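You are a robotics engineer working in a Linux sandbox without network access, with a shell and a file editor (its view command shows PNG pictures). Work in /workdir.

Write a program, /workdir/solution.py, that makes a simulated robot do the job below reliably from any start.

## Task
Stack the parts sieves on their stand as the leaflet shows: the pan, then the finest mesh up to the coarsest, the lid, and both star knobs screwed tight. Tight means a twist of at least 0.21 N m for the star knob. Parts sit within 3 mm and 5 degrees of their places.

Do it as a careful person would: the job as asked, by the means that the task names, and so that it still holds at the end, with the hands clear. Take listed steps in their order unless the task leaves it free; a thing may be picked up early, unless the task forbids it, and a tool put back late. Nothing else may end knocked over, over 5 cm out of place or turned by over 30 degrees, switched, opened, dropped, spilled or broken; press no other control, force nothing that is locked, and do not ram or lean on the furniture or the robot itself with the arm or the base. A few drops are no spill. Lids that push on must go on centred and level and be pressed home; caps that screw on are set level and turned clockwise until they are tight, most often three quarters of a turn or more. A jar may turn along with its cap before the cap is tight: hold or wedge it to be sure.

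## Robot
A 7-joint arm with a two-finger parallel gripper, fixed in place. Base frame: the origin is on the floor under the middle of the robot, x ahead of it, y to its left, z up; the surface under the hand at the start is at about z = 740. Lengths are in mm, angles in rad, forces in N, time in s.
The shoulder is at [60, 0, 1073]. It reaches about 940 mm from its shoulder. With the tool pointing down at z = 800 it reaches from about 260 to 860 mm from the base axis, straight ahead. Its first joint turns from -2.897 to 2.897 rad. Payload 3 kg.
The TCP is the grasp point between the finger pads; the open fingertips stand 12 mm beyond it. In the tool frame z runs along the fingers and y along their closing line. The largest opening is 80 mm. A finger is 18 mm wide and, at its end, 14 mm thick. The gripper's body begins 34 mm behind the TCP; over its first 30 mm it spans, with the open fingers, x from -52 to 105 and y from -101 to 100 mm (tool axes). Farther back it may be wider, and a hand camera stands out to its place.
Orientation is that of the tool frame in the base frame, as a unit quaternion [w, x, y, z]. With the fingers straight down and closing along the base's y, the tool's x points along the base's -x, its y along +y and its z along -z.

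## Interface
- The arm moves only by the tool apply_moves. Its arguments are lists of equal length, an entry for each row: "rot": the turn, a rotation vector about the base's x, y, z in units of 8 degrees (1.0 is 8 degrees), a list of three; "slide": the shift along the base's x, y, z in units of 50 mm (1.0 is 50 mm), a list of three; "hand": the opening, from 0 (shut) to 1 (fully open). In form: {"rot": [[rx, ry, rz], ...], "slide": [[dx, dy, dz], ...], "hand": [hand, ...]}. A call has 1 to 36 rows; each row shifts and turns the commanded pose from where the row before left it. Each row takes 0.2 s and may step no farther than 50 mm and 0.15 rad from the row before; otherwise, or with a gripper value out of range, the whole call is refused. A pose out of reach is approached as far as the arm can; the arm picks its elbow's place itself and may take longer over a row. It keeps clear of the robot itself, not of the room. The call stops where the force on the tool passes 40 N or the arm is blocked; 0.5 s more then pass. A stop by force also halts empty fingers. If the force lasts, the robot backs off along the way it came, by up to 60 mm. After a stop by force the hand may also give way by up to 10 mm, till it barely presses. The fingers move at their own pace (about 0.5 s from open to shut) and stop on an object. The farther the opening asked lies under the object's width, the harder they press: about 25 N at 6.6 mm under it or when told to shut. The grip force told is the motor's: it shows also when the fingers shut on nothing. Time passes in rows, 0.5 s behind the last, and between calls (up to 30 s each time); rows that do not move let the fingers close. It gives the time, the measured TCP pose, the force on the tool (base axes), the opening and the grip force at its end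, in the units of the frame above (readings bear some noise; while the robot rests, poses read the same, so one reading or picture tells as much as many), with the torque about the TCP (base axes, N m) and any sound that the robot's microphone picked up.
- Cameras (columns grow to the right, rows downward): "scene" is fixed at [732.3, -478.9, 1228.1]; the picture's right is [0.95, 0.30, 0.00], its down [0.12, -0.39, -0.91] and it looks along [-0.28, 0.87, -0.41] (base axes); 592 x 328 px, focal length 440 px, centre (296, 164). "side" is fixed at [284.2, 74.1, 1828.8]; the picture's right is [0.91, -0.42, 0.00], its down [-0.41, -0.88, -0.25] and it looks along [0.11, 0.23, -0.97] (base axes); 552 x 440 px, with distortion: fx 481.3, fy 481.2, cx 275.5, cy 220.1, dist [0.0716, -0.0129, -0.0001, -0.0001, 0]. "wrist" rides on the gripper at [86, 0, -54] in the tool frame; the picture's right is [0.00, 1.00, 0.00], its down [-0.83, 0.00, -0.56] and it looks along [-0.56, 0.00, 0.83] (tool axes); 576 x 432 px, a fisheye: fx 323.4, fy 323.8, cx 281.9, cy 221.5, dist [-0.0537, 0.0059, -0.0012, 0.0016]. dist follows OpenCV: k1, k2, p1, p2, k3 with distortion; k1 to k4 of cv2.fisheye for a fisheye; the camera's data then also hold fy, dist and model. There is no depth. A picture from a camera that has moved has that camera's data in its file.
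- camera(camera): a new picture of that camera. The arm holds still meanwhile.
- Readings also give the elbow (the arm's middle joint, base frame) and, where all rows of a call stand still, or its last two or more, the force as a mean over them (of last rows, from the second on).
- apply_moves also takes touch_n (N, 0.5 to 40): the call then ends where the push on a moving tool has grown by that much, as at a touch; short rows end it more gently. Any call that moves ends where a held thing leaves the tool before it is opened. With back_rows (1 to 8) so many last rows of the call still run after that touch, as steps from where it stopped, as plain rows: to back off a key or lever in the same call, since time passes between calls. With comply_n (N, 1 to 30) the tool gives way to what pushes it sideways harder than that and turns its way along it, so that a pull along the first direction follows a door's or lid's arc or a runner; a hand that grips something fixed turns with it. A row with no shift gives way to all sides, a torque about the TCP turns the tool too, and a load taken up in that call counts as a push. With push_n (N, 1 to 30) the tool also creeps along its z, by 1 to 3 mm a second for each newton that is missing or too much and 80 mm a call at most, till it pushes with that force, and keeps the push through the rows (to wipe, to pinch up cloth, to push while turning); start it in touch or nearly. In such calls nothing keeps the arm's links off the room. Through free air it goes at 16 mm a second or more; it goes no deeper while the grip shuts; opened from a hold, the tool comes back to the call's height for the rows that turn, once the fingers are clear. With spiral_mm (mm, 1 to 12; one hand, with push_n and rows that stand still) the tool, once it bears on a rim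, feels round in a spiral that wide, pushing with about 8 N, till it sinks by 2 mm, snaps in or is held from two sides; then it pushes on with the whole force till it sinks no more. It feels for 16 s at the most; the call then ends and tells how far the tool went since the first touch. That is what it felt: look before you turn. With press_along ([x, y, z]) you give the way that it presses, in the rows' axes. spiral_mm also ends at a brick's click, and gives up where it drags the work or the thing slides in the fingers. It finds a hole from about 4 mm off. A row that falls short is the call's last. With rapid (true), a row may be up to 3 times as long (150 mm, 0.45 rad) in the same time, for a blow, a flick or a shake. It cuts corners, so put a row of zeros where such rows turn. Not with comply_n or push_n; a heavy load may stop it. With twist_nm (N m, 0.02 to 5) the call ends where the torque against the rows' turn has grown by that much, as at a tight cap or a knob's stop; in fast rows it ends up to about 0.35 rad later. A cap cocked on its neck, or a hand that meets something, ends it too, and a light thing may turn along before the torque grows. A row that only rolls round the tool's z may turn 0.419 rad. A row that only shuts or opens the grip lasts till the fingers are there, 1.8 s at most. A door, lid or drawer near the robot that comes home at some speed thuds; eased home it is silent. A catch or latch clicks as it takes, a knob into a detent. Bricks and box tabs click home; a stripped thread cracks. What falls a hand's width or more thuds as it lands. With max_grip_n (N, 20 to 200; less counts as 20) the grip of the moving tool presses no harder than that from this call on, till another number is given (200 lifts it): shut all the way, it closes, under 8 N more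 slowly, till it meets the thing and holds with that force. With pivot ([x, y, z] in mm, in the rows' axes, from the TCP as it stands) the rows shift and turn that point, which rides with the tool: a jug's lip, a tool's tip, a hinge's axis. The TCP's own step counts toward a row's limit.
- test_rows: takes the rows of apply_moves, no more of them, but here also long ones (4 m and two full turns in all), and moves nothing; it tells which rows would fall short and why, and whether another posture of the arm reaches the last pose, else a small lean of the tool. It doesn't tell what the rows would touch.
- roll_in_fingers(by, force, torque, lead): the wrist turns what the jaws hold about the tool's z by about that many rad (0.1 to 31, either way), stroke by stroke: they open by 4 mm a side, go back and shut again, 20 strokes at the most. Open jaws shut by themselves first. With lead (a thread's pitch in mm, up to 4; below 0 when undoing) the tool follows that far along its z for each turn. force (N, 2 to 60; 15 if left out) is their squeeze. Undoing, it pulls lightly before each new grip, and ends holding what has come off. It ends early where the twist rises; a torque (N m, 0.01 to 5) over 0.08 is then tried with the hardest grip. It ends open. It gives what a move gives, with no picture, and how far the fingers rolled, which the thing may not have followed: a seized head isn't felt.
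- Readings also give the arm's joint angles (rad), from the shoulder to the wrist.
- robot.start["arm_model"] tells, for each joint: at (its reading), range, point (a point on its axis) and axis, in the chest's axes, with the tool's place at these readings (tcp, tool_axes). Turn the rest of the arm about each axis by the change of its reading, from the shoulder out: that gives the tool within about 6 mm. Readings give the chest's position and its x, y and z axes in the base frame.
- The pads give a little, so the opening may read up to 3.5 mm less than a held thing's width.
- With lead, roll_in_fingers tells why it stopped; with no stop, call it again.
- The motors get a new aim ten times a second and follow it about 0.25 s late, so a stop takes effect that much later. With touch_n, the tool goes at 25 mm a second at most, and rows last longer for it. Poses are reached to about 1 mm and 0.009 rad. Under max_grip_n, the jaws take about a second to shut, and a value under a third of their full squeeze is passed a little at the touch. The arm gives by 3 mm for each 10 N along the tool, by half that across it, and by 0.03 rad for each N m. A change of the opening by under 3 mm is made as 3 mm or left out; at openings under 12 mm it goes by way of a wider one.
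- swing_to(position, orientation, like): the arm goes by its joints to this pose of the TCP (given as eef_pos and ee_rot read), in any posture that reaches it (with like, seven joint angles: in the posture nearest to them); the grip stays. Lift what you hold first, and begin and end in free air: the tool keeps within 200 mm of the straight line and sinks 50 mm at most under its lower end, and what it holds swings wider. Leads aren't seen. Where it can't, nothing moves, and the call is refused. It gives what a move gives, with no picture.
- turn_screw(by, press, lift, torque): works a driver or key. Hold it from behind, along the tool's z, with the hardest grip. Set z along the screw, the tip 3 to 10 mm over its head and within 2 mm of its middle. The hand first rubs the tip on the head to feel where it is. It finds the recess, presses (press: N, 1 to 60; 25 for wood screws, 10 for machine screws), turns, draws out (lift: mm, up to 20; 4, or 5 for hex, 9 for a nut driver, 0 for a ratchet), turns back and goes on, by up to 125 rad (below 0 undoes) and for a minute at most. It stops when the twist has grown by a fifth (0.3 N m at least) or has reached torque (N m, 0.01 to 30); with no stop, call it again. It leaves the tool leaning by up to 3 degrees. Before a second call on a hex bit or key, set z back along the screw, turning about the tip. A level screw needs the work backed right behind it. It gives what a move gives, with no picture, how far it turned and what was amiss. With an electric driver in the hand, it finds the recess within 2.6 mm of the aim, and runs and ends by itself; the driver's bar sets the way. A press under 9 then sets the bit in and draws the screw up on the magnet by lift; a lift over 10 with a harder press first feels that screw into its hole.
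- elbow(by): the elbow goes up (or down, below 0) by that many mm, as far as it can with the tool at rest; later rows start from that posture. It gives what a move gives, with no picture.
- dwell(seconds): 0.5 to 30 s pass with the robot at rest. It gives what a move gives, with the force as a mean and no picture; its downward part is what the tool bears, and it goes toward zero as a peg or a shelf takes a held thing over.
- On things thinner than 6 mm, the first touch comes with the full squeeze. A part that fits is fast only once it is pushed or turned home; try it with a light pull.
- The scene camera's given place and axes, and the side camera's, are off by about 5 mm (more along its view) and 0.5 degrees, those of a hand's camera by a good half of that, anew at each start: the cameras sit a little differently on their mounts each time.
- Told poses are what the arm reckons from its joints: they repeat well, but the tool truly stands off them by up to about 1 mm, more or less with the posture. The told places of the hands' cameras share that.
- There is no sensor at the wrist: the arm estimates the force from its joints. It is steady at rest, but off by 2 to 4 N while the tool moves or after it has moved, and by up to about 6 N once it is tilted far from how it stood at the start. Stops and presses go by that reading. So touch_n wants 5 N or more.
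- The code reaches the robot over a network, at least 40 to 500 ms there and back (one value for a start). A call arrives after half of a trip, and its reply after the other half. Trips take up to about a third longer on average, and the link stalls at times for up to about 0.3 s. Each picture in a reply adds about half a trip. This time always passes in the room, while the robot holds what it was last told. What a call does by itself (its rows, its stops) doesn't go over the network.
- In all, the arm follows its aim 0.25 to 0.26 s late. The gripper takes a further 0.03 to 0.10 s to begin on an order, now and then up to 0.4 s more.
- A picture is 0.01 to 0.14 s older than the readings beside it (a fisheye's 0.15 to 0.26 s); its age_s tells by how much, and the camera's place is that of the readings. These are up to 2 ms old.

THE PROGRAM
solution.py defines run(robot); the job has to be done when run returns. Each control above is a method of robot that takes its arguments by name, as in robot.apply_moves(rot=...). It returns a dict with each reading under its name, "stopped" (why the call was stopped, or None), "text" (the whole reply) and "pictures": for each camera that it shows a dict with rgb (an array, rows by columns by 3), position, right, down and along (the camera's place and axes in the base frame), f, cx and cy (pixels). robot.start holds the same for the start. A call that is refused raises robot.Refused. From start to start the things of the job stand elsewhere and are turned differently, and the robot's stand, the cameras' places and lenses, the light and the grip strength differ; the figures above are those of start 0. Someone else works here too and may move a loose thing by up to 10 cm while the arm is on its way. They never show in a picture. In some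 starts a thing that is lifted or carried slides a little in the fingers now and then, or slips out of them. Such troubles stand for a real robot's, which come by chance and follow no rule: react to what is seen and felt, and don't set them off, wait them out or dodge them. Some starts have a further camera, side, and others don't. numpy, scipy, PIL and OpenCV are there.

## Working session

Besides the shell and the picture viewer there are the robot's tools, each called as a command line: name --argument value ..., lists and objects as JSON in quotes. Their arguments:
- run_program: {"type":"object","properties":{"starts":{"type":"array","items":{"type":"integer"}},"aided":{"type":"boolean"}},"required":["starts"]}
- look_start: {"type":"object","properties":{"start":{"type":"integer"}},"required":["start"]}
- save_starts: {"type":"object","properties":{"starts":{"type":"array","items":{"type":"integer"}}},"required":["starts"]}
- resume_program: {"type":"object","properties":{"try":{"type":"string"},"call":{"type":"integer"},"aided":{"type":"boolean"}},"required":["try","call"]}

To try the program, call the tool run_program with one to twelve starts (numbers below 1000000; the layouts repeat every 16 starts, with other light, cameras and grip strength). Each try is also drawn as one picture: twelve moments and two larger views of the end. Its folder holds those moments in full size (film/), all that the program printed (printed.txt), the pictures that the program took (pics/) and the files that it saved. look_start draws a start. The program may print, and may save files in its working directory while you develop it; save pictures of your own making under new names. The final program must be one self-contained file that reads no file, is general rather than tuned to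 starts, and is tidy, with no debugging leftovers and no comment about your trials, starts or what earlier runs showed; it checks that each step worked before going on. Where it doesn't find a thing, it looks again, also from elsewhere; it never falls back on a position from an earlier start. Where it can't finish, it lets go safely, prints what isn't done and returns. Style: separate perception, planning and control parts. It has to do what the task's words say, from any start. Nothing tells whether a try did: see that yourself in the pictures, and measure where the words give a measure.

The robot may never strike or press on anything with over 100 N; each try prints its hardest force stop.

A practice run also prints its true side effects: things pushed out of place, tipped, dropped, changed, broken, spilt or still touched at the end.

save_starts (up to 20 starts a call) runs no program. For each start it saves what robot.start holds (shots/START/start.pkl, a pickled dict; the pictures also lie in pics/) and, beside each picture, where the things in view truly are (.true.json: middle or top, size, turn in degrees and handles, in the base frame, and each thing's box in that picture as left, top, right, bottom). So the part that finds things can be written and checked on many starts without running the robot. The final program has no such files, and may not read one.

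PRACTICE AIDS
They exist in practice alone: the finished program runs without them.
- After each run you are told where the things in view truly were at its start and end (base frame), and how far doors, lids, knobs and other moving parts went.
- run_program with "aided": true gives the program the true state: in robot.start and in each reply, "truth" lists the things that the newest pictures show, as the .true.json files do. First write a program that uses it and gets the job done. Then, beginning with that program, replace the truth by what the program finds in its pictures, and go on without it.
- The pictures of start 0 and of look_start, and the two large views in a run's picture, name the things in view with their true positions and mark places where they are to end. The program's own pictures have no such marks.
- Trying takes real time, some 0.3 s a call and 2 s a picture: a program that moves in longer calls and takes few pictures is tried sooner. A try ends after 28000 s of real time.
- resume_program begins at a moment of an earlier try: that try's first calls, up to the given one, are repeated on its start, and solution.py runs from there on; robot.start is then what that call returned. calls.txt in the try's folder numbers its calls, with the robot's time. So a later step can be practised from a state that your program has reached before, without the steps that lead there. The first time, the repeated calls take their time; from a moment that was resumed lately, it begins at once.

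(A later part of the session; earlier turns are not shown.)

run_program --starts '[3,5,10,12,1,2,4,6,7,11,15,8]' --aided true

```text
start 3: the program ran to its end; ended at 497 s after 314 calls; force stops 0; side effects: none; picture: runs/024_start3/film.png
truly, at the start (base frame, mm): grey catch pan middle [557.0, -117.0, 759.0], turned -97.0 degrees; yellow fine sieve middle [553.0, 517.0, 759.0], turned 10.0 degrees; green medium sieve middle [576.0, -346.0, 759.0], turned -126.0 degrees; red coarse sieve middle [560.0, 304.0, 759.0], turned 4.0 degrees; blue sieve lid middle [709.0, 294.0, 761.0], turned -88.0 degrees; star knob middle [756.0, -143.0, 749.0], turned -73.0 degrees; star knob middle [793.0, 104.0, 749.0], turned -61.0 degrees; sieve stand middle [645.0, 80.0, 825.0], turned -90.0 degrees
truly, at the end (base frame, mm): grey catch pan middle [645.0, 79.0, 773.0], turned -48.0 degrees; yellow fine sieve middle [645.0, 80.0, 805.0], turned -1.0 degrees; green medium sieve middle [645.0, 80.0, 837.0], turned -67.0 degrees; red coarse sieve middle [645.0, 80.0, 869.0], turned 4.0 degrees; blue sieve lid middle [645.0, 79.0, 903.0], turned -89.0 degrees; star knob middle [645.0, 2.0, 910.0], turned -34.0 degrees; star knob middle [645.0, 156.0, 910.0], turned 15.0 degrees; sieve stand middle [645.0, 79.0, 825.0], turned -90.0 degrees; leaflet middle [945.0, 43.0, 873.0], turned -94.0 degrees
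Done. The knobs took 0.40 and 0.65 N m.

start 5: the program ran to its end; ended at 507 s after 315 calls; force stops 0; side effects: none; picture: runs/024_start5/film.png
truly, at the start (base frame, mm): grey catch pan middle [866.0, 70.0, 759.0], turned 79.0 degrees; yellow fine sieve middle [163.0, 545.0, 759.0], turned -53.0 degrees; green medium sieve middle [705.0, -40.0, 759.0], turned 106.0 degrees; red coarse sieve middle [366.0, 262.0, 759.0], turned -50.0 degrees; blue sieve lid middle [411.0, 583.0, 761.0], turned -45.0 degrees; star knob middle [679.0, 178.0, 749.0], turned 8.0 degrees; star knob middle [532.0, 124.0, 749.0], turned 169.0 degrees
truly, at the end (base frame, mm): grey catch pan middle [503.0, 338.0, 773.0], turned 124.0 degrees; yellow fine sieve middle [503.0, 338.0, 805.0], turned -69.0 degrees; green medium sieve middle [503.0, 337.0, 837.0], turned 180.0 degrees; red coarse sieve middle [503.0, 337.0, 869.0], turned 23.0 degrees; blue sieve lid middle [503.0, 337.0, 903.0], turned -45.0 degrees; star knob middle [449.0, 393.0, 910.0], turned 26.0 degrees; star knob middle [557.0, 284.0, 910.0], turned 160.0 degrees; sieve stand middle [503.0, 338.0, 825.0], turned -45.0 degrees; leaflet middle [769.0, 424.0, 873.0], turned -44.0 degrees
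Done. The knobs took 0.34 and 0.64 N m.

start 10: the program ran to its end; ended at 748 s after 533 calls; force stops 0; side effects: none; picture: runs/024_start10/film.png
truly, at the start (base frame, mm): grey catch pan middle [551.0, 40.0, 759.0], turned 36.0 degrees; yellow fine sieve middle [119.0, 506.0, 759.0], turned 11.0 degrees; green medium sieve middle [775.0, 47.0, 759.0], turned -49.0 degrees; red coarse sieve middle [268.0, 340.0, 759.0], turned 27.0 degrees; blue sieve lid middle [424.0, 610.0, 761.0], turned -165.0 degrees; star knob middle [556.0, 304.0, 749.0], turned -39.0 degrees; star knob middle [642.0, -51.0, 749.0], turned 179.0 degrees; sieve stand middle [470.0, 230.0, 825.0], turned -45.0 degrees
truly, at the end (base frame, mm): grey catch pan middle [469.0, 230.0, 773.0], turned 109.0 degrees; yellow fine sieve middle [469.0, 229.0, 805.0], turned -5.0 degrees; green medium sieve middle [468.0, 229.0, 837.0], turned 25.0 degrees; red coarse sieve middle [468.0, 229.0, 869.0], turned 91.0 degrees; blue sieve lid middle [468.0, 229.0, 903.0], turned 134.0 degrees; star knob middle [522.0, 175.0, 910.0], turned 150.0 degrees; star knob middle [414.0, 285.0, 910.0], turned -87.0 degrees; sieve stand middle [468.0, 230.0, 825.0], turned -46.0 degrees; leaflet middle [731.0, 419.0, 873.0], turned -35.0 degrees
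Setback: stopped in row 14: the held thing left the tool; the commanded pose is now the measured one.
Setback: stopped in row 8: the held thing left the tool; the commanded pose is now the measured one.
Done. The knobs took 0.57 and 0.35 N m.

start 12: the program ran to its end; ended at 554 s after 312 calls; force stops 0; side effects: none; picture: runs/024_start12/film.png
truly, at the start (base frame, mm): grey catch pan middle [653.0, -256.0, 759.0], turned 0.0 degrees; yellow fine sieve middle [600.0, 375.0, 759.0], turned 19.0 degrees; green medium sieve middle [549.0, -461.0, 759.0], turned -164.0 degrees; red coarse sieve middle [543.0, 105.0, 759.0], turned -176.0 degrees; blue sieve lid middle [743.0, 215.0, 761.0], turned -90.0 degrees; star knob middle [768.0, -246.0, 749.0], turned 127.0 degrees; star knob middle [657.0, -346.0, 749.0], turned 171.0 degrees; sieve stand middle [645.0, -70.0, 825.0], turned -90.0 degrees
truly, at the end (base frame, mm): grey catch pan middle [644.0, -70.0, 773.0], turned 30.0 degrees; yellow fine sieve middle [645.0, -70.0, 805.0], turned 9.0 degrees; green medium sieve middle [644.0, -70.0, 837.0], turned -84.0 degrees; red coarse sieve middle [645.0, -70.0, 869.0], turned -156.0 degrees; blue sieve lid middle [645.0, -70.0, 903.0], turned -90.0 degrees; star knob middle [645.0, 7.0, 910.0], turned -175.0 degrees; star knob middle [645.0, -147.0, 910.0], turned -159.0 degrees; sieve stand middle [645.0, -70.0, 825.0], turned -90.0 degrees; leaflet middle [941.0, -172.0, 873.0], turned -90.0 degrees
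Done. The knobs took 0.49 and 0.57 N m.

start 1: the program ran to its end; ended at 514 s after 315 calls; force stops 0; side effects: none; picture: runs/024_start1/film.png
truly, at the start (base frame, mm): grey catch pan middle [699.0, 252.0, 759.0], turned 146.0 degrees; yellow fine sieve middle [81.0, 692.0, 759.0], turned -40.0 degrees; green medium sieve middle [584.0, 139.0, 759.0], turned -167.0 degrees; red coarse sieve middle [236.0, 489.0, 759.0], turned 28.0 degrees; blue sieve lid middle [331.0, 660.0, 761.0], turned -43.0 degrees; star knob middle [616.0, 373.0, 749.0], turned -15.0 degrees; star knob middle [547.0, 443.0, 749.0], turned 165.0 degrees; sieve stand middle [435.0, 407.0, 825.0], turned -45.0 degrees
truly, at the end (base frame, mm): grey catch pan middle [435.0, 408.0, 773.0], turned -168.0 degrees; yellow fine sieve middle [436.0, 408.0, 805.0], turned -56.0 degrees; green medium sieve middle [436.0, 408.0, 837.0], turned -104.0 degrees; red coarse sieve middle [436.0, 407.0, 869.0], turned 32.0 degrees; blue sieve lid middle [435.0, 407.0, 903.0], turned -46.0 degrees; star knob middle [381.0, 462.0, 910.0], turned 60.0 degrees; star knob middle [488.0, 352.0, 910.0], turned -6.0 degrees; sieve stand middle [435.0, 407.0, 825.0], turned -46.0 degrees; leaflet middle [719.0, 534.0, 873.0], turned -52.0 degrees
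Done. The knobs took 0.40 and 0.40 N m.

start 2: the program ran to its end; ended at 915 s after 595 calls; force stops 0; side effects: none; picture: runs/024_start2/film.png
truly, at the start (base frame, mm): grey catch pan middle [586.0, 81.0, 759.0], turned 138.0 degrees; yellow fine sieve middle [152.0, 616.0, 759.0], turned 10.0 degrees; green medium sieve middle [755.0, 22.0, 759.0], turned -94.0 degrees; red coarse sieve middle [281.0, 436.0, 759.0], turned 30.0 degrees; blue sieve lid middle [407.0, 620.0, 761.0], turned -32.0 degrees; star knob middle [643.0, 177.0, 749.0], turned 30.0 degrees; star knob middle [419.0, 226.0, 749.0], turned -59.0 degrees
truly, at the end (base frame, mm): grey catch pan middle [506.0, 336.0, 773.0], turned -160.0 degrees; yellow fine sieve middle [506.0, 336.0, 805.0], turned -6.0 degrees; green medium sieve middle [506.0, 337.0, 837.0], turned -21.0 degrees; red coarse sieve middle [506.0, 337.0, 869.0], turned 33.0 degrees; blue sieve lid middle [506.0, 338.0, 903.0], turned -47.0 degrees; star knob middle [453.0, 393.0, 910.0], turned 45.0 degrees; star knob middle [559.0, 280.0, 910.0], turned -66.0 degrees; sieve stand middle [506.0, 336.0, 825.0], turned -47.0 degrees; leaflet middle [808.0, 444.0, 873.0], turned -64.0 degrees
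Setback: the fingers met something on their way to the first knob.
Done. The knobs took 0.34 and 0.35 N m.

start 4: the program ran to its end; ended at 706 s after 394 calls; force stops 0; side effects: none; picture: runs/024_start4/film.png
truly, at the start (base frame, mm): grey catch pan middle [537.0, 157.0, 759.0], turned -75.0 degrees; yellow fine sieve middle [86.0, 590.0, 759.0], turned 161.0 degrees; green medium sieve middle [795.0, 147.0, 759.0], turned 139.0 degrees; red coarse sieve middle [216.0, 490.0, 759.0], turned -32.0 degrees; blue sieve lid middle [355.0, 710.0, 761.0], turned -108.0 degrees; star knob middle [698.0, 308.0, 749.0], turned 159.0 degrees; star knob middle [612.0, 296.0, 749.0], turned -96.0 degrees; sieve stand middle [470.0, 371.0, 825.0], turned -45.0 degrees; leaflet middle [678.0, 569.0, 873.0], turned -45.0 degrees
truly, at the end (base frame, mm): grey catch pan middle [469.0, 370.0, 773.0], turned -12.0 degrees; yellow fine sieve middle [469.0, 371.0, 805.0], turned 148.0 degrees; green medium sieve middle [469.0, 371.0, 837.0], turned -106.0 degrees; red coarse sieve middle [469.0, 371.0, 869.0], turned -27.0 degrees; blue sieve lid middle [468.0, 371.0, 903.0], turned 135.0 degrees; star knob middle [414.0, 425.0, 910.0], turned -169.0 degrees; star knob middle [524.0, 317.0, 910.0], turned -64.0 degrees; sieve stand middle [469.0, 371.0, 825.0], turned -45.0 degrees; leaflet middle [678.0, 569.0, 873.0], turned -45.0 degrees
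Setback: stopped in row 5: the held thing left the tool; the commanded pose is now the measured one.
Setback: stopped in row 5: the held thing left the tool; the commanded pose is now the measured one.
Setback: stopped in row 12: the held thing left the tool; the commanded pose is now the measured one.
Done. The knobs took 0.42 and 0.86 N m.

start 6: the program ran to its end; ended at 625 s after 354 calls; force stops 0; side effects: none; picture: runs/024_start6/film.png
truly, at the start (base frame, mm): grey catch pan middle [664.0, 242.0, 759.0], turned -140.0 degrees; yellow fine sieve middle [128.0, 585.0, 759.0], turned 158.0 degrees; green medium sieve middle [869.0, 108.0, 759.0], turned -3.0 degrees; red coarse sieve middle [221.0, 429.0, 759.0], turned -21.0 degrees; blue sieve lid middle [417.0, 607.0, 761.0], turned -42.0 degrees; star knob middle [734.0, 333.0, 749.0], turned -51.0 degrees; star knob middle [555.0, 103.0, 749.0], turned -138.0 degrees; sieve stand middle [505.0, 336.0, 825.0], turned -45.0 degrees
truly, at the end (base frame, mm): grey catch pan middle [509.0, 332.0, 773.0], turned -64.0 degrees; yellow fine sieve middle [509.0, 332.0, 805.0], turned 146.0 degrees; green medium sieve middle [509.0, 333.0, 837.0], turned 77.0 degrees; red coarse sieve middle [510.0, 333.0, 869.0], turned -19.0 degrees; blue sieve lid middle [510.0, 333.0, 903.0], turned -46.0 degrees; star knob middle [456.0, 389.0, 910.0], turned 0.0 degrees; star knob middle [563.0, 278.0, 910.0], turned -131.0 degrees; sieve stand middle [509.0, 333.0, 825.0], turned -46.0 degrees; leaflet middle [719.0, 568.0, 873.0], turned -48.0 degrees
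Setback: stopped in row 6: the held thing left the tool; the commanded pose is now the measured one.
Done. The knobs took 0.40 and 0.53 N m.

start 7: the program ran to its end; ended at 507 s after 311 calls; force stops 0; side effects: none; picture: runs/024_start7/film.png
truly, at the start (base frame, mm): grey catch pan middle [535.0, -215.0, 759.0], turned -82.0 degrees; yellow fine sieve middle [542.0, 409.0, 759.0], turned 44.0 degrees; green medium sieve middle [713.0, -368.0, 759.0], turned -57.0 degrees; red coarse sieve middle [566.0, 198.0, 759.0], turned 16.0 degrees; blue sieve lid middle [773.0, 198.0, 761.0], turned -94.0 degrees; star knob middle [496.0, 16.0, 749.0], turned 62.0 degrees; star knob middle [594.0, -367.0, 749.0], turned 8.0 degrees; sieve stand middle [645.0, -20.0, 825.0], turned -90.0 degrees
truly, at the end (base frame, mm): grey catch pan middle [644.0, -17.0, 773.0], turned -31.0 degrees; yellow fine sieve middle [644.0, -18.0, 805.0], turned 35.0 degrees; green medium sieve middle [644.0, -18.0, 837.0], turned 4.0 degrees; red coarse sieve middle [644.0, -17.0, 869.0], turned 16.0 degrees; blue sieve lid middle [643.0, -17.0, 903.0], turned -89.0 degrees; star knob middle [643.0, 60.0, 910.0], turned 78.0 degrees; star knob middle [645.0, -94.0, 910.0], turned 69.0 degrees; sieve stand middle [644.0, -17.0, 825.0], turned -89.0 degrees; leaflet middle [967.0, -80.0, 873.0], turned -90.0 degrees
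Done. The knobs took 0.47 and 0.58 N m.

start 11: the program ran to its end; ended at 463 s after 315 calls; force stops 0; side effects: none; picture: runs/024_start11/film.png
truly, at the start (base frame, mm): grey catch pan middle [517.0, 240.0, 759.0], turned -38.0 degrees; yellow fine sieve middle [33.0, 660.0, 759.0], turned 132.0 degrees; green medium sieve middle [681.0, 133.0, 759.0], turned -178.0 degrees; red coarse sieve middle [196.0, 530.0, 759.0], turned 24.0 degrees; blue sieve lid middle [288.0, 668.0, 761.0], turned -52.0 degrees; star knob middle [665.0, 294.0, 749.0], turned -156.0 degrees; star knob middle [568.0, 423.0, 749.0], turned -148.0 degrees
truly, at the end (base frame, mm): grey catch pan middle [399.0, 441.0, 773.0], turned 7.0 degrees; yellow fine sieve middle [399.0, 442.0, 805.0], turned 116.0 degrees; green medium sieve middle [399.0, 441.0, 837.0], turned -114.0 degrees; red coarse sieve middle [400.0, 442.0, 869.0], turned 28.0 degrees; blue sieve lid middle [401.0, 442.0, 903.0], turned -45.0 degrees; star knob middle [345.0, 496.0, 910.0], turned -95.0 degrees; star knob middle [454.0, 388.0, 910.0], turned -177.0 degrees; sieve stand middle [400.0, 442.0, 825.0], turned -45.0 degrees; leaflet middle [630.0, 631.0, 873.0], turned -55.0 degrees
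Done. The knobs took 0.51 and 0.42 N m.

start 15: the program ran to its end; ended at 567 s after 319 calls; force stops 0; side effects: none; picture: runs/024_start15/film.png
truly, at the start (base frame, mm): grey catch pan middle [590.0, 321.0, 759.0], turned 87.0 degrees; yellow fine sieve middle [54.0, 758.0, 759.0], turned 40.0 degrees; green medium sieve middle [672.0, 112.0, 759.0], turned 68.0 degrees; red coarse sieve middle [165.0, 544.0, 759.0], turned -30.0 degrees; blue sieve lid middle [310.0, 670.0, 761.0], turned -158.0 degrees; star knob middle [698.0, 367.0, 749.0], turned 137.0 degrees; star knob middle [825.0, 207.0, 749.0], turned 12.0 degrees
truly, at the end (base frame, mm): grey catch pan middle [434.0, 477.0, 773.0], turned 131.0 degrees; yellow fine sieve middle [435.0, 477.0, 805.0], turned 24.0 degrees; green medium sieve middle [435.0, 477.0, 837.0], turned 132.0 degrees; red coarse sieve middle [436.0, 477.0, 869.0], turned -46.0 degrees; blue sieve lid middle [435.0, 478.0, 903.0], turned 135.0 degrees; star knob middle [489.0, 423.0, 910.0], turned 135.0 degrees; star knob middle [379.0, 532.0, 910.0], turned 123.0 degrees; sieve stand middle [434.0, 477.0, 825.0], turned -45.0 degrees; leaflet middle [601.0, 723.0, 873.0], turned -39.0 degrees
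Done. The knobs took 0.51 and 0.36 N m.

start 8: the program ran to its end; ended at 576 s after 365 calls; force stops 0; side effects: none; picture: runs/024_start8/film.png
truly, at the start (base frame, mm): grey catch pan middle [359.0, 232.0, 759.0], turned 15.0 degrees; yellow fine sieve middle [-106.0, 692.0, 759.0], turned 178.0 degrees; green medium sieve middle [577.0, 85.0, 759.0], turned 106.0 degrees; red coarse sieve middle [31.0, 569.0, 759.0], turned -57.0 degrees; blue sieve lid middle [130.0, 794.0, 761.0], turned 70.0 degrees; star knob middle [413.0, 441.0, 749.0], turned -147.0 degrees; star knob middle [491.0, 370.0, 749.0], turned 77.0 degrees; sieve stand middle [258.0, 442.0, 825.0], turned -45.0 degrees
truly, at the end (base frame, mm): grey catch pan middle [259.0, 441.0, 773.0], turned 153.0 degrees; yellow fine sieve middle [259.0, 442.0, 805.0], turned 154.0 degrees; green medium sieve middle [260.0, 441.0, 837.0], turned 173.0 degrees; red coarse sieve middle [259.0, 441.0, 869.0], turned -72.0 degrees; blue sieve lid middle [259.0, 441.0, 903.0], turned 135.0 degrees; star knob middle [312.0, 386.0, 910.0], turned -159.0 degrees; star knob middle [203.0, 496.0, 910.0], turned 159.0 degrees; sieve stand middle [257.0, 441.0, 825.0], turned -45.0 degrees; leaflet middle [486.0, 614.0, 873.0], turned -49.0 degrees
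Setback: the first knob has to be taken another way.
Setback: the first knob has to be taken another way.
Done. The knobs took 0.50 and 0.61 N m.
```

```bash
cd /workdir; ls; ls src dev; wc -l src/*.py; ls -d tries/* 2>/dev/null | tail -20
```

```text
dev
pics
runs
shots
solution.py
src
start0
tmp
dev:
base.py
dims.py
ed.py
ex1.py
ex10.py
ex11.py
ex12.py
ex13.py
ex14.py
ex15.py
ex2.py
ex3.py
ex4.py
ex5.py
ex6.py
ex7.py
ex8.py
ex9.py
m1.py
m2.py
mk
mos.py
notight.py
tools.py
vis0.py
wrap.py

src:
a_geometry.py
b_perception.py
c_planning.py
d_control.py
e_job.py
  240 src/a_geometry.py
  376 src/b_perception.py
  271 src/c_planning.py
   98 src/d_control.py
  389 src/e_job.py
 1374 total
```

```bash
cd /workdir; cat src/a_geometry.py src/b_perception.py
```

```text
"""Stack the pan and the sieves on their stand, put the lid on and screw both star knobs tight.

Perception fits models of the parts to the wrist camera's pictures, planning chooses grasps and routes
that keep the hand clear, and control moves the arm. The job at the end checks every step before the next.
Lengths are in mm and angles in rad; poses are 4 x 4 matrices in the base frame.
"""
import itertools
from collections import namedtuple

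import cv2
import numpy as np
from numpy import radians
from numpy.linalg import inv, norm
from scipy import ndimage
from scipy.spatial.transform import Rotation

# ======================================================================================================
# Geometry: poses, and the shapes of the parts and the hand
# ======================================================================================================

TABLE = 740.0
SHOULDER = np.array([60.0, 0.0, 1073.0])
UP = np.array([0.0, 0.0, 1.0])


def frame(position=(0, 0, 0), rotvec=(0, 0, 0)):
    pose = np.eye(4)
    pose[:3, :3] = Rotation.from_rotvec(rotvec).as_matrix()
    pose[:3, 3] = position
    return pose


def upright(position, yaw=0.0):
    return frame(position, yaw * UP)


def place(pose, points):
    return np.asarray(points, float) @ pose[:3, :3].T + pose[:3, 3]


def nudged(pose, shift=(0, 0, 0), rotvec=(0, 0, 0), about=None):
    """The pose turned about a point (its own origin by default) and shifted, both in base axes."""
    about = pose[:3, 3] if about is None else np.asarray(about, float)
    return frame(about + shift, rotvec) @ frame(-about) @ pose


def turn_between(first, second):
    """The rotation vector, in base axes, that takes one pose's axes to the other's."""
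    return Rotation.from_matrix(second[:3, :3] @ first[:3, :3].T).as_rotvec()


def swing(start, end):
    """The smallest rotation vector that takes one direction to another."""
    axis = np.cross(start, end)
    return axis / (norm(axis) + 1e-12) * np.arctan2(norm(axis), np.dot(start, end))


def tilt(pose):
    return np.arccos(np.clip(pose[2, 2], -1, 1))


def heading(vector):
    return np.arctan2(vector[1], vector[0])


def level(angle):
    return np.array([np.cos(angle), np.sin(angle), 0.0])


def wrap(angle, period=2 * np.pi):
    return (angle + period / 2) % period - period / 2


def steps(low, high, spacing, least=2):
    return np.linspace(low, high, max(least, int(np.ceil((high - low) / spacing)) + 1))


class Solid:
    """A cylinder (size: its radius) or a box (size: two half sides) along z, with bores given as (x, radius)."""

    def __init__(self, colour, size, low, high, at=(0, 0), bores=()):
        self.colour, self.low, self.high = colour, low, high
        self.round = np.isscalar(size)
        self.half = np.ones(2) * size
        self.at = np.array(at, float)
        self.bores = [(self.at + (x, 0), radius) for x, radius in bores]

    def hit(self, origin, rays):
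        """How far each unit ray runs before it meets the solid; infinite where it misses."""
        def slab(axis, low, high):
            ends = (np.array([[low], [high]]) - origin[axis]) / (rays[:, axis] + 1e-12)
            return ends.min(0), ends.max(0)

        def tube(centre, radius):
            start, flat = origin[:2] - centre, (rays[:, :2] ** 2).sum(1) + 1e-12
            middle = -rays[:, :2] @ start / flat
            square = middle ** 2 - (start @ start - radius ** 2) / flat
            half = np.where(square > 0, np.sqrt(np.abs(square)), -np.inf)
            return middle - half, middle + half

        spans = [slab(2, self.low, self.high)]
        if self.round:
            spans.append(tube(self.at, self.half[0]))
        else:
            spans += [slab(i, self.at[i] - self.half[i], self.at[i] + self.half[i]) for i in (0, 1)]
        enter, leave = np.max([s[0] for s in spans], 0), np.min([s[1] for s in spans], 0)
        for bore in self.bores:
            first, last = tube(*bore)
            enter = np.where((first < enter) & (enter < last), last, enter)
        return np.where((enter > 0) & (enter < leave), enter, np.inf)

    def distance(self, points):
        """How far the points are from the solid; below zero inside it."""
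        x, y, z = np.moveaxis(points - (*self.at, 0), -1, 0)
        if self.round:
            across = np.hypot(x, y) - self.half[0]
        else:
            across = np.maximum(np.abs(x) - self.half[0], np.abs(y) - self.half[1])
        for centre, radius in self.bores:
            across = np.maximum(across, radius - norm(points[..., :2] - centre, axis=-1))
        return np.maximum(across, np.maximum(self.low - z, z - self.high))

    def corners(self):
        return self.at + self.half * np.array([(1, 1), (-1, 1), (-1, -1), (1, -1)])

    def section(self, spacing):
        """Points round the cross-section, with their tangents, as rows of x, y, dx, dy."""
        rows = []
        for centre, radius in self.bores + [(self.at, self.half[0])] * self.round:
            angle = steps(0, 2 * np.pi, spacing / radius, least=9)[1:]
            cos, sin = np.cos(angle), np.sin(angle)
            rows.append(np.c_[centre + radius * np.c_[cos, sin], -sin, cos])
        if not self.round:
            for start, end in zip(self.corners(), np.roll(self.corners(), 1, 0)):
                along = (end - start) / norm(end - start)
                marks = steps(0, norm(end - start), spacing, least=3)[1:-1, None]
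                rows.append(np.c_[start + marks * along, np.ones_like(marks) * along])
        return np.vstack(rows)

    def edges(self, eye, spacing):
        """Points on the edges that the solid may show to an eye, and the edges' directions there."""
        ring = self.section(spacing)
        if self.round:
            to_eye = eye[:2] - self.at
            graze = np.arccos(self.half[0] / max(norm(to_eye), self.half[0]))
            posts = [self.at + self.half[0] * level(heading(to_eye) + side)[:2] for side in (graze, -graze)]
        else:
            posts = self.corners()
        rows = [np.c_[ring[:, :2], np.full(len(ring), z), ring[:, 2:], np.zeros(len(ring))]
                for z in (self.low, self.high)]
        rows += [(*post, z, *UP) for post in posts for z in steps(self.low, self.high, spacing, least=3)[1:-1]]
        return np.hsplit(np.vstack(rows), 2)

    def surface(self, spacing):
        """Points spread over the solid's surface."""
        ring = self.section(spacing)[:, :2]
        ring = ring if self.round else np.vstack([ring, self.corners()])
        points = [np.c_[ring, np.full(len(ring), z)] for z in steps(self.low, self.high, spacing)]
        marks = [steps(middle - half, middle + half, spacing)[1:-1] for middle, half in zip(self.at, self.half)]
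        faces = np.array(list(itertools.product(*marks, (self.low, self.high)))).reshape(-1, 3)
        return np.vstack(points + [faces[self.distance(faces) <= 1e-6]])


Body = namedtuple('Body', 'shape pose')


def is_round(shape):
    return all(solid.round and not solid.at.any() for solid in shape)


def extent(shape):
    """The radius of a ball round the origin that holds the shape."""
    return max((np.hypot(norm(s.at) + norm(s.half), max(s.high, -s.low)) for s in shape), default=0)


# Each part's origin is the middle of its foot, and z is up when it sits as it should.
RING_RADIUS, RING_HEIGHT, SPIGOT = 56.0, 39.0, 7.0
ROD_OFFSET, ROD_HEIGHT = 77.0, 169.5
PAN_SEAT = 13.7
THREAD_PITCH = 1.25
THREAD_START, THREAD_END = 1.2, 8.3  # how far below the rod's tip a knob's foot is, set on it and almost on the lid


def ring_shape(colour):
    return (Solid(colour, RING_RADIUS, 7.5, 38.2, bores=[(0, 51.8)]),
            Solid(colour, 51.0, 0, SPIGOT),
            Solid('mesh', 52.0, SPIGOT, SPIGOT + 4))


LID = (Solid('blue', 51.0, 0, SPIGOT),
       Solid('blue', RING_RADIUS, 7.5, 10.0),
       Solid('blue', (92.0, 11.8), 10.0, 18.3, bores=[(ROD_OFFSET, 4.5), (-ROD_OFFSET, 4.5)]),
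       Solid('blue', 10.8, 18.3, 39.0),
       Solid('blue', 12.3, 39.0, 42.0))
KNOB = (Solid('yellow', 7.7, 0, 17.9, bores=[(0, 4.6)]),
        Solid('dark', 12.6, 6.2, 17.8, bores=[(0, 7.7)]),
        *(Solid('dark', 4.0, 6.2, 17.8, at=10.8 * level(lobe)[:2]) for lobe in np.arange(6) * np.pi / 3))
STAND = (Solid('dark', (99.1, 69.2), 0, 11.5),
         Solid('dark', 57.6, 11.5, 20.0, bores=[(0, 52.9)]),
         *(Solid('mirror', 3.7, 11.5, ROD_HEIGHT - 13, at=(x, 0)) for x in (ROD_OFFSET, -ROD_OFFSET)),
         *(Solid('pale', 3.7, ROD_HEIGHT - 13, ROD_HEIGHT - 1, at=(x, 0)) for x in (ROD_OFFSET, -ROD_OFFSET)))
HEAP = (Solid(None, 100.0, 0, ROD_HEIGHT + 45),)  # the room that a part fallen on the stand may take up
LEAFLET = (Solid('print', (210.0, 1.5), 0, 298.0),)
LEAFLET_LEAN = frame(rotvec=(radians(-28), 0, 0))

# A thing's shape; the colour, radius and height of the patch that gives it away;
# the turns to try on it; and its width where the fingers take it.
Kind = namedtuple('Kind', 'shape colour radius height yaws width')
HALF_TURN = radians([0, 30, 60, 90, 120, 150])
RINGS = {'pan': 'pale', 'fine sieve': 'yellow', 'medium sieve': 'green', 'coarse sieve': 'red'}
KNOBS = ('first knob', 'second knob')
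PARTS = (*RINGS, 'lid', *KNOBS)
KINDS = {'stand': Kind(STAND, 'dark', 90, 12, HALF_TURN, None),
         'lid': Kind(LID, 'blue', 60, 15, HALF_TURN, 22.0),
         **{name: Kind(ring_shape(colour), colour, RING_RADIUS, 25, [0], 4.0) for name, colour in RINGS.items()},
         **{name: Kind(KNOB, 'yellow', 8, 14, radians([0, 20, 40]), 28.0) for name in KNOBS}}

Area = namedtuple('Area', 'pose half')  # a level rectangle: its middle and its two half sides


def covers(area, point):
    return (np.abs(place(inv(area.pose), point)[:2]) < area.half).all()


def walls_round(table):
    """Walls that may stand close to both ends of the table and behind it."""
    sides = [(side * (table.half + 1025)) for side in np.array([(1, 0), (-1, 0), (0, 1)])]
    return Body([Solid(None, 1000 * np.ones(2), 0, 1500, at=side) for side in sides], table.pose)


def hand_shape(gap):
    """The hand in the tool frame, with its fingers that far apart."""
    fingers = [solid for side in (1, -1) for solid in (
        Solid(None, (9.5, 7.0), -12, 12, at=(0, side * (gap / 2 + 7))),
        Solid(None, (11.0, 9.0), -22, -8, at=(0, side * (gap / 2 + 14))),
        Solid(None, (12.0, 11.0), -34, -18, at=(0, side * (gap / 2 + 19))))]
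    return (*fingers,
            Solid(None, (33.0, 101.0), -100, -34),
            Solid(None, (78.5, 22.0), -100, -34, at=(26.5, 0)),
            Solid(None, 58.0, -290, -100))


# ======================================================================================================
# Perception: colours, edges, model fits and the search for parts
# ======================================================================================================

TABLE_RGB = np.array([1.42, 1.0, 0.73])
SHADES = {'red': [(0.69, 0.14), (0.58, 0.20)],  # shares of red and blue, in white light
          'green': [(0.25, 0.26)],
          'yellow': [(0.54, 0.07), (0.49, 0.13)],
          'blue': [(0.19, 0.51), (0.25, 0.43)],
          'orange': [(0.63, 0.10)],
          'table': [(0.45, 0.23)],
          'pale': [(0.345, 0.325)]}
LAYER = {name: 3 + index for index, name in enumerate([*SHADES, 'dark', 'print', 'mesh', 'mirror', 'background'])}
VIVID = [LAYER[colour] for colour in ('red', 'green', 'yellow', 'blue')]
HIDDEN = -1

# How far a fit may move a thing: along the base's x, y, z, then about its own x, y, z.
RESTING = np.array([50, 50, 0, 0, 0, 0.5])
FREE = np.array([30, 30, 30, 0.4, 0.4, 0.4])
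STEADY = np.array([2, 2, 1, 0.05, 0.05, 0.05])
IN_HAND = np.array([8, 8, 8, 0.15, 0.15, 0.15])
MOUNT = np.array([4, 4, 4, 0.008, 0.008, 0.008])

# How far from the model each round of a fit looks for edges.
WIDE, NEAR, FINE = (24, 12, 6, 3, 1), (8, 4, 2, 1), (2, 1, 1)

# The support that a fit needs to be worth a closer look, and to be acted on.
LIKELY, SURE = 0.4, 0.55

Edges = namedtuple('Edges', 'view points normals targets found coloured')
Fit = namedtuple('Fit', 'pose support count')
Spot = namedtuple('Spot', 'score place')


def colour_layers(rgb):
    """The picture balanced on the table's colour, followed by how much each pixel belongs to each colour."""
    rgb = rgb.astype(np.float32) + 3
    red, blue = np.log(rgb[..., 0] / rgb[..., 1]), np.log(rgb[..., 2] / rgb[..., 1])
    brown = (np.abs(red - 0.35) < 0.2) & (np.abs(blue + 0.32) < 0.22)
    rgb *= TABLE_RGB / np.median(rgb[brown], 0) if brown.mean() > 0.02 else 1 / np.median(rgb)
    smooth = cv2.GaussianBlur(rgb, (0, 0), 0.8)
    shares = smooth / smooth.sum(2, keepdims=True)
    likeness = np.dstack([sum(np.exp(-((shares - (r, 1 - r - b, b)) ** 2).sum(2) / 0.005) for r, b in shades)
                          for shades in SHADES.values()])
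    members = likeness / (likeness.sum(2, keepdims=True) + 1e-3)
    grey, paleness = members[..., -1], np.clip(0.4 + np.log(smooth[..., 1]), 0, 1)
    greys = grey * paleness, grey * (1 - paleness), grey * paleness
    return np.dstack([rgb, members[..., :-1], *greys, np.zeros_like(rgb)]).astype(np.float32)


class View:
    """A picture of the wrist camera, with the camera's pose and the hand that hides part of it."""

    def __init__(self, picture, hand, mount):
        self.layers = colour_layers(picture['rgb'])
        self.size = np.array(picture['rgb'].shape[1::-1])
        self.focal = np.array([picture['f'], picture['fy']])
        self.centre = np.array([picture['cx'], picture['cy']])
        self.bend = np.array([*picture['dist'][::-1], 1.0])
        self.pose = hand.pose @ mount
        self.hand = hand
        self.image_circle = cv2.erode(np.uint8(picture['rgb'].max(2) > 0) | self.middle(), np.ones((9, 9)))

    def middle(self):
        return cv2.circle(np.zeros(self.size[::-1], np.uint8), np.int32(self.centre), int(self.size[0] / 2), 1, -1)

    @property
    def eye(self):
        return self.pose[:3, 3]

    def project(self, points):
        local = (points - self.eye) @ self.pose[:3, :3]
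        across = np.hypot(local[..., 0], local[..., 1]) + 1e-9
        angle = np.minimum(np.arctan2(across, local[..., 2]), 1.5)
        scale = angle * np.polyval(self.bend, angle ** 2) / across
        return self.centre + self.focal * local[..., :2] * scale[..., None]

    def rays(self, pixels):
        flat = (pixels - self.centre) / self.focal
        bent = angle = norm(flat, axis=-1, keepdims=True) + 1e-9
        for _ in range(6):
            angle = bent / np.polyval(self.bend, angle ** 2)
        return np.concatenate([flat / bent * np.sin(angle), np.cos(angle)], -1) @ self.pose[:3, :3].T

    def shows(self, pixels):
        column, row = np.moveaxis(np.clip(pixels, 0, self.size - 1).astype(int), -1, 0)
        return ((pixels > 4) & (pixels < self.size - 5)).all(-1) & (self.image_circle[row, column] > 0)

    def sample(self, pixels):
        pixels = np.clip(pixels, 0, self.size - 1.001)
        column, row = np.moveaxis(pixels.astype(int), -1, 0)
< truncated lines 334-353 >
...p.full(len(rays), LAYER['background'])
    for shape, pose in bodies:
        origin, local = place(inv(pose), eye), rays @ pose[:3, :3]
        if not (norm(np.cross(local, origin), axis=1) < extent(shape)).any():
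            continue
        for solid in shape:
            length = solid.hit(origin, local)
            nearer = length < depth
            depth[nearer], layer[nearer] = length[nearer], LAYER.get(solid.colour, HIDDEN)
    return depth, layer


def visible_edges(view, group, others):
    """Points on the edges that a group of bodies shows: with their directions and the colours on either side."""
    points, tangents = [], []
    for shape, pose in group:
        eye = place(inv(pose), view.eye)
        for solid in (solid for solid in shape if solid.colour != 'mesh'):
            spacing = 6 * norm(eye - (*solid.at, solid.high)) / view.focal[0]
            local, directions = solid.edges(eye, spacing)
            points.append(place(pose, local))
            tangents.append(directions @ pose[:3, :3].T)
    points, tangents = np.vstack(points), np.vstack(tangents)
    distance = norm(points - view.eye, axis=1)
    rays = (points - view.eye) / distance[:, None]
    sideways = np.cross(tangents, rays)
    keep = view.shows(view.project(points)) & (norm(sideways, axis=1) > 0.25)
    points, tangents, distance, rays, sideways = (a[keep] for a in (points, tangents, distance, rays, sideways))
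    offset = 1.2 / view.focal[0]
    sideways *= offset / norm(sideways, axis=1, keepdims=True)
    depth, layer = cast([*group, *others, view.hand], view.eye, np.vstack([rays - sideways, rays, rays + sideways]))
    depth, (before, _, after) = np.minimum(depth, 1e4).reshape(3, -1), layer.reshape(3, -1)
    creased = np.abs(depth[0] + depth[2] - 2 * distance) > offset * distance
    keep = (depth[1] > distance - 1) & (before != HIDDEN) & (after != HIDDEN) & (creased | (before != after))
    return points[keep], tangents[keep], sideways[keep], before[keep], after[keep]


def match_edges(view, group, others, reach):
    """Looks across each edge of the model, at most `reach` mm to either side, for that edge in the picture."""
    points, tangents, sideways, before, after = visible_edges(view, group, others)
    pixels = view.project(points)
    normals = (view.project(points + 0.1 * tangents) - pixels)[:, ::-1] * (1, -1)
    normals *= (np.sign(((view.project(points + sideways) - pixels) * normals).sum(1)) / norm(normals, axis=1))[:, None]
    limit = np.clip(reach * view.focal[0] / norm(points - view.eye, axis=1), 2, 60)[:, None]
    offsets = np.arange(-limit.max(initial=0) - 4, limit.max(initial=0) + 4, 0.5)
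    profile = view.sample(pixels[:, None] + normals[:, None] * offsets[:, None])
    row = np.arange(len(points))

    rgb = profile[..., :3]
    contrast = norm(ndimage.gaussian_filter1d(rgb ** 2, 1.6, axis=1, order=1), axis=2) / rgb.mean((1, 2))[:, None]
    change = 7.5 * ndimage.gaussian_filter1d(profile[row, :, after] - profile[row, :, before], 3.0, axis=1, order=1)
    coloured = (before != after) & (before != LAYER['mirror']) & (after != LAYER['mirror'])
    gate = np.where(coloured[:, None], np.clip(change, 0, 0.6) / 0.6, float(reach <= 3))
    score = gate * np.sqrt(contrast) * (np.abs(offsets) <= limit) * (1 - 0.3 * (offsets / limit) ** 2)
    best = np.clip(score.argmax(1), 3, len(offsets) - 4)
    found = (gate[row, best] > 0.3) & (contrast[row, best] > 0.03)

    best += contrast[row[:, None], best[:, None] + np.arange(-2, 3)].argmax(1) - 2
    left, peak, right = (contrast[row, best + shift] for shift in (-1, 0, 1))
    found &= coloured | (peak >= np.maximum(left, right))
    shift = offsets[best] + 0.25 * np.clip((right - left) / np.maximum(2 * peak - left - right, 1e-6), -1, 1)
    for layer, side in ((before, -1), (after, 1)):
        beside = np.clip(best[:, None] + side * np.arange(2, 8), 0, len(offsets) - 1)
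        found &= ~np.isin(layer, VIVID) | (profile[row[:, None], beside, layer[:, None]].max(1) > 0.3)
    return Edges(view, points, normals, pixels + normals * shift[:, None], found, coloured)


def misfit(edges, points):
    """By how many pixels these points miss the edges found for them."""
    return ((edges.view.project(points) - edges.targets) * edges.normals).sum(1)


def agreement(edges, points):
    """For each colour edge, whether it was found where these points put it."""
    allowed = np.maximum(1.5, edges.view.focal[0] / norm(points - edges.view.eye, axis=1))
    return (edges.found & (np.abs(misfit(edges, points)) < allowed))[edges.coloured]


def fit(group, views, freedom, others=(), reaches=NEAR, mount_freedom=np.zeros(6)):
    """Moves a group of bodies as one until its edges lie on those in the views; may adjust the cameras too.

    Gives the first body's pose, the share of the colour edges that are where they should be, and their number.
    """
    freedom = np.r_[freedom, mount_freedom]
    freedom[5] *= not all(is_round(body.shape) for body in group)
    pose, moved = group[0].pose, np.zeros(12)
    relative = [Body(shape, inv(pose) @ own) for shape, own in group]
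    for reach in reaches:
        placed, start = [Body(shape, pose @ own) for shape, own in relative], pose
        matches = [match_edges(view, placed, others, reach) for view in views]
        total = sum(edges.found.sum() for edges in matches)
        for softness in (0.5, 0.3, 0.2):
            stiffness, pull = np.eye(12), -moved
            for edges in matches:
                view, points = edges.view, place(pose @ inv(start), edges.points)
                errors = misfit(edges, points)
                slope = np.stack([misfit(edges, points + 0.01 * axis) - errors for axis in np.eye(3)], 1) / 0.01
                camera = [-part @ view.pose[:3, :3] for part in (slope, np.cross(points - view.eye, slope))]
                rows = np.hstack([slope, np.cross(points - pose[:3, 3], slope) @ pose[:3, :3], *camera]) * freedom
                scale = np.maximum(softness * reach * norm(slope, axis=1), 0.6)
                weights = edges.found / (1 + (errors / scale) ** 2) * 4 / np.sqrt(1 + total / 10)
                stiffness, pull = stiffness + (rows.T * weights) @ rows, pull - (rows.T * weights) @ errors
            step = np.linalg.solve(stiffness, pull)
            moved = moved + step
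            shift, turn, camera_shift, camera_turn = np.split(step * freedom, 4)
            pose = frame(shift) @ pose @ frame(rotvec=turn)
            for view in views:
                view.pose = view.pose @ frame(camera_shift, camera_turn)
    agreed = np.concatenate([agreement(edges, place(pose @ inv(start), edges.points)) for edges in matches])
    return Fit(pose, agreed.sum() / (len(agreed) + 15), len(agreed))


def colour_map(views, colour, area, cell, known=()):
    """A grid of places over an area, and how much of a colour the views show there that nothing known explains."""
    marks = np.meshgrid(*(np.arange(-half, half, cell) for half in area.half), [0])
    grid = place(area.pose, np.stack(marks, -1)[:, :, 0])
    amounts, clear = np.stack([view.colour_at(grid.reshape(-1, 3), colour, known) for view in views], 1)
    return grid, ((amounts * clear).sum(0) / (clear.sum(0) + 0.2)).reshape(grid.shape[:2])


def search_top(views):
    """The table's top: a rectangle round the largest patch of its colour, with its y axis away from the robot."""
    grid, share = colour_map(views, 'table', Area(upright(TABLE * UP), (1400, 1400)), 8)
    patches = ndimage.label(ndimage.binary_opening(share > 0.5, iterations=2))[0]
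    largest = patches == np.bincount(patches[patches > 0], minlength=1).argmax()
    middle, sides, angle = cv2.minAreaRect(np.float32(grid[largest][:, :2]))
    options = [Area(upright((*middle, TABLE), radians(angle + 90 * turns)), np.roll(sides, turns) / 2) for turns in range(4)]
    return max(options, key=lambda area: area.pose[:2, 1] @ (middle - SHOULDER[:2]))


def likely_spots(kind, views, known, area, rises):
    """Places that far above an area where the views show a patch like the thing's. The likeliest come first."""
    off_centre = norm(np.mgrid[-7:8, -7:8], axis=0) / 4
    inside, around = off_centre < 1.1, np.abs(off_centre - 1.5) < 0.25
    spots = []
    for rise in rises:
        grid, share = colour_map(views, kind.colour, Area(nudged(area.pose, rise * UP), area.half), kind.radius / 4, known)
        score = ndimage.gaussian_filter(cv2.filter2D(share, -1, inside / inside.sum() - around / around.sum()), 0.8)
        peaks = (score == ndimage.maximum_filter(score, 7)) & (score > 0.04)
        spots += map(Spot, score[peaks], grid[peaks])
    return sorted((spot for spot in spots if norm(spot.place - SHOULDER) < 1020), key=lambda spot: -spot.score)


def best_of(fits):
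    return max(fits, key=lambda found: found.support, default=Fit(None, 0, 0))


def track(group, views, freedom, others):
    """Fits a group that should be about where it was."""
    return best_of(fit(group, views, freedom, others, reaches) for reaches in (NEAR, WIDE))


def reaches_for(kind):
    return WIDE if extent(kind.shape) > 2 * WIDE[0] else NEAR


def search_table(kind, views, known, table):
    """Looks for a thing that stands upright on the table."""
    return best_of(fit([Body(kind.shape, upright(spot.place - kind.height * UP, yaw))], views, RESTING, known, reaches_for(kind))
                   for spot in likely_spots(kind, views, known, table, [kind.height])[:4] for yaw in kind.yaws)


def search_tumbled(kind, near, views, known):
    """Looks for a thing that lies any way up near a place: at that height, or where the views agree best."""
    size, area = extent(kind.shape), Area(frame(near), (80, 80))
    middles = [spot.place for rises in ([0], steps(max(-40, TABLE + 5 - near[2]), 40, size / 4))
               for spot in likely_spots(kind, views, known, area, rises)[:1]]
    tilts = [(0, 0, 0), (np.pi, 0, 0)]
    tilts += [angle * level(side) for angle in radians([30, 60, 90, 135]) for side in radians(np.arange(0, 360, 45))]
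    poses = [frame(middle, rotvec) @ upright(-kind.height * UP, yaw)
             for middle in middles for rotvec in tilts for yaw in kind.yaws[::2]]
    for keep, reaches in ((10, reaches_for(kind)[:-1]), (3, NEAR), (1, NEAR)):
        fits = [fit([Body(kind.shape, pose)], views, FREE, known, reaches) for pose in poses]
        fits = [found for found in fits if norm(found.pose[:3, 3] - near) < 80 + size and found.pose[2, 3] > TABLE - 8]
        poses = [found.pose for found in sorted(fits, key=lambda found: -found.support)[:keep]]
    return best_of(fits)


def search_leaflet(stand, views, known):
    """Looks for the leaflet, which leans away from the robot somewhere behind the stand."""
    feet = [stand @ frame((aside, behind, 0)) for aside in (-120, -40, 40, 120) for behind in (150, 230)]
    found = best_of(fit([Body((), foot), Body(LEAFLET, foot @ LEAFLET_LEAN)], views, RESTING * 2, known, (60, 40, *WIDE))
                    for foot in feet)
    return found._replace(pose=found.pose @ LEAFLET_LEAN)


class World:
    """What is known of the things on the table. The stand's y axis points away from the robot."""

    def __init__(self):
        self.table = None
        self.poses = {}
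        self.stacked = []
        self.first_places = []

    def body(self, name):
        return Body(LEAFLET if name == 'leaflet' else KINDS[name].shape, self.poses[name])

    def bodies(self, *without):
        return [self.body(name) for name in self.poses if name not in without]

    def obstacles(self, *without):
        return self.bodies(*without) + ([walls_round(self.table)] if self.table else [])

    def loose(self):
        return [name for name in PARTS if name not in self.stacked]

    def forget(self, name):
        self.poses.pop(name, None)
        self.stacked = [other for other in self.stacked if other != name]

    def move_stand(self, pose):
        """Notes the stand's pose. What is stacked on it goes along."""
        if pose[:3, 1] @ (pose[:3, 3] - SHOULDER) < 0:
            pose = pose @ frame(rotvec=np.pi * UP)
        for name in self.stacked:
            self.poses[name] = pose @ inv(self.poses['stand']) @ self.poses[name]
        self.poses['stand'] = pose

    def see_stand(self, views):
        """Updates the stand from the views. Tells whether they agree with where it is then thought to be."""
        stack, others = [self.body(name) for name in ('stand', *self.stacked)], self.bodies('stand', *self.stacked)
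        found = fit(stack, views, STEADY * (RESTING > 0), others)
        if found.count < 30:
            return True
        if found.support < 0.65:
            shifts = [(0, 0, 0)] + [distance * level(side) for distance in (45, 90) for side in radians(np.arange(0, 360, 45))]
            moved = best_of(fit([Body(shape, nudged(pose, shift)) for shape, pose in stack], views, RESTING, others, (40, *WIDE))
                            for shift in shifts)
            found = moved if moved.support > max(SURE, found.support + 0.1) else found
        note('stand', found)
        if found.support > LIKELY:
            self.move_stand(found.pose)
        return found.support > LIKELY

    def see_part(self, name, views, needed=SURE, freedom=STEADY):
        """Updates a part from views that show it at its last place or on the table, and tells whether they do."""
        known, found = self.bodies(name), Fit(None, 0, 0)
        if name in self.poses:
            standing = np.allclose(self.poses[name][2], (*UP, TABLE))
            found = track([self.body(name)], views, RESTING if standing else freedom, known)
        if found.support < needed:
            found = search_table(KINDS[name], views, known, self.table)
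        note('see', name, found)
        if found.support > needed:
            self.poses[name] = found.pose
        return found.support > needed

    def see_tumbled(self, name, spot, views):
        """Looks for a lost part near a place, and tells whether the views show it."""
        kind, known = KINDS[name], self.bodies(name)
        standing = search_table(kind, views, known, Area(upright((*spot[:2], TABLE)), (80, 80)))
        tumbled = search_tumbled(kind, spot, views, known)
        note('tumbled', name, spot, len(views), standing, tumbled)
        found = standing if standing.support > tumbled.support - 0.07 else tumbled
        if found.support > SURE and covers(self.table, found.pose[:3, 3]):
            self.poses[name] = found.pose
        return name in self.poses

    def spots_for(self, name, views):
        """Where a lost part may lie, on the table or on the stand. The likeliest places come first."""
        kind, known = KINDS[name], self.bodies(name)
        raised = likely_spots(kind, views, known, Area(self.poses['stand'], (130, 110)), kind.height + steps(30, 175, 30))
        return sorted(likely_spots(kind, views, known, self.table, [kind.height]) + raised, key=lambda spot: -spot.score)
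```

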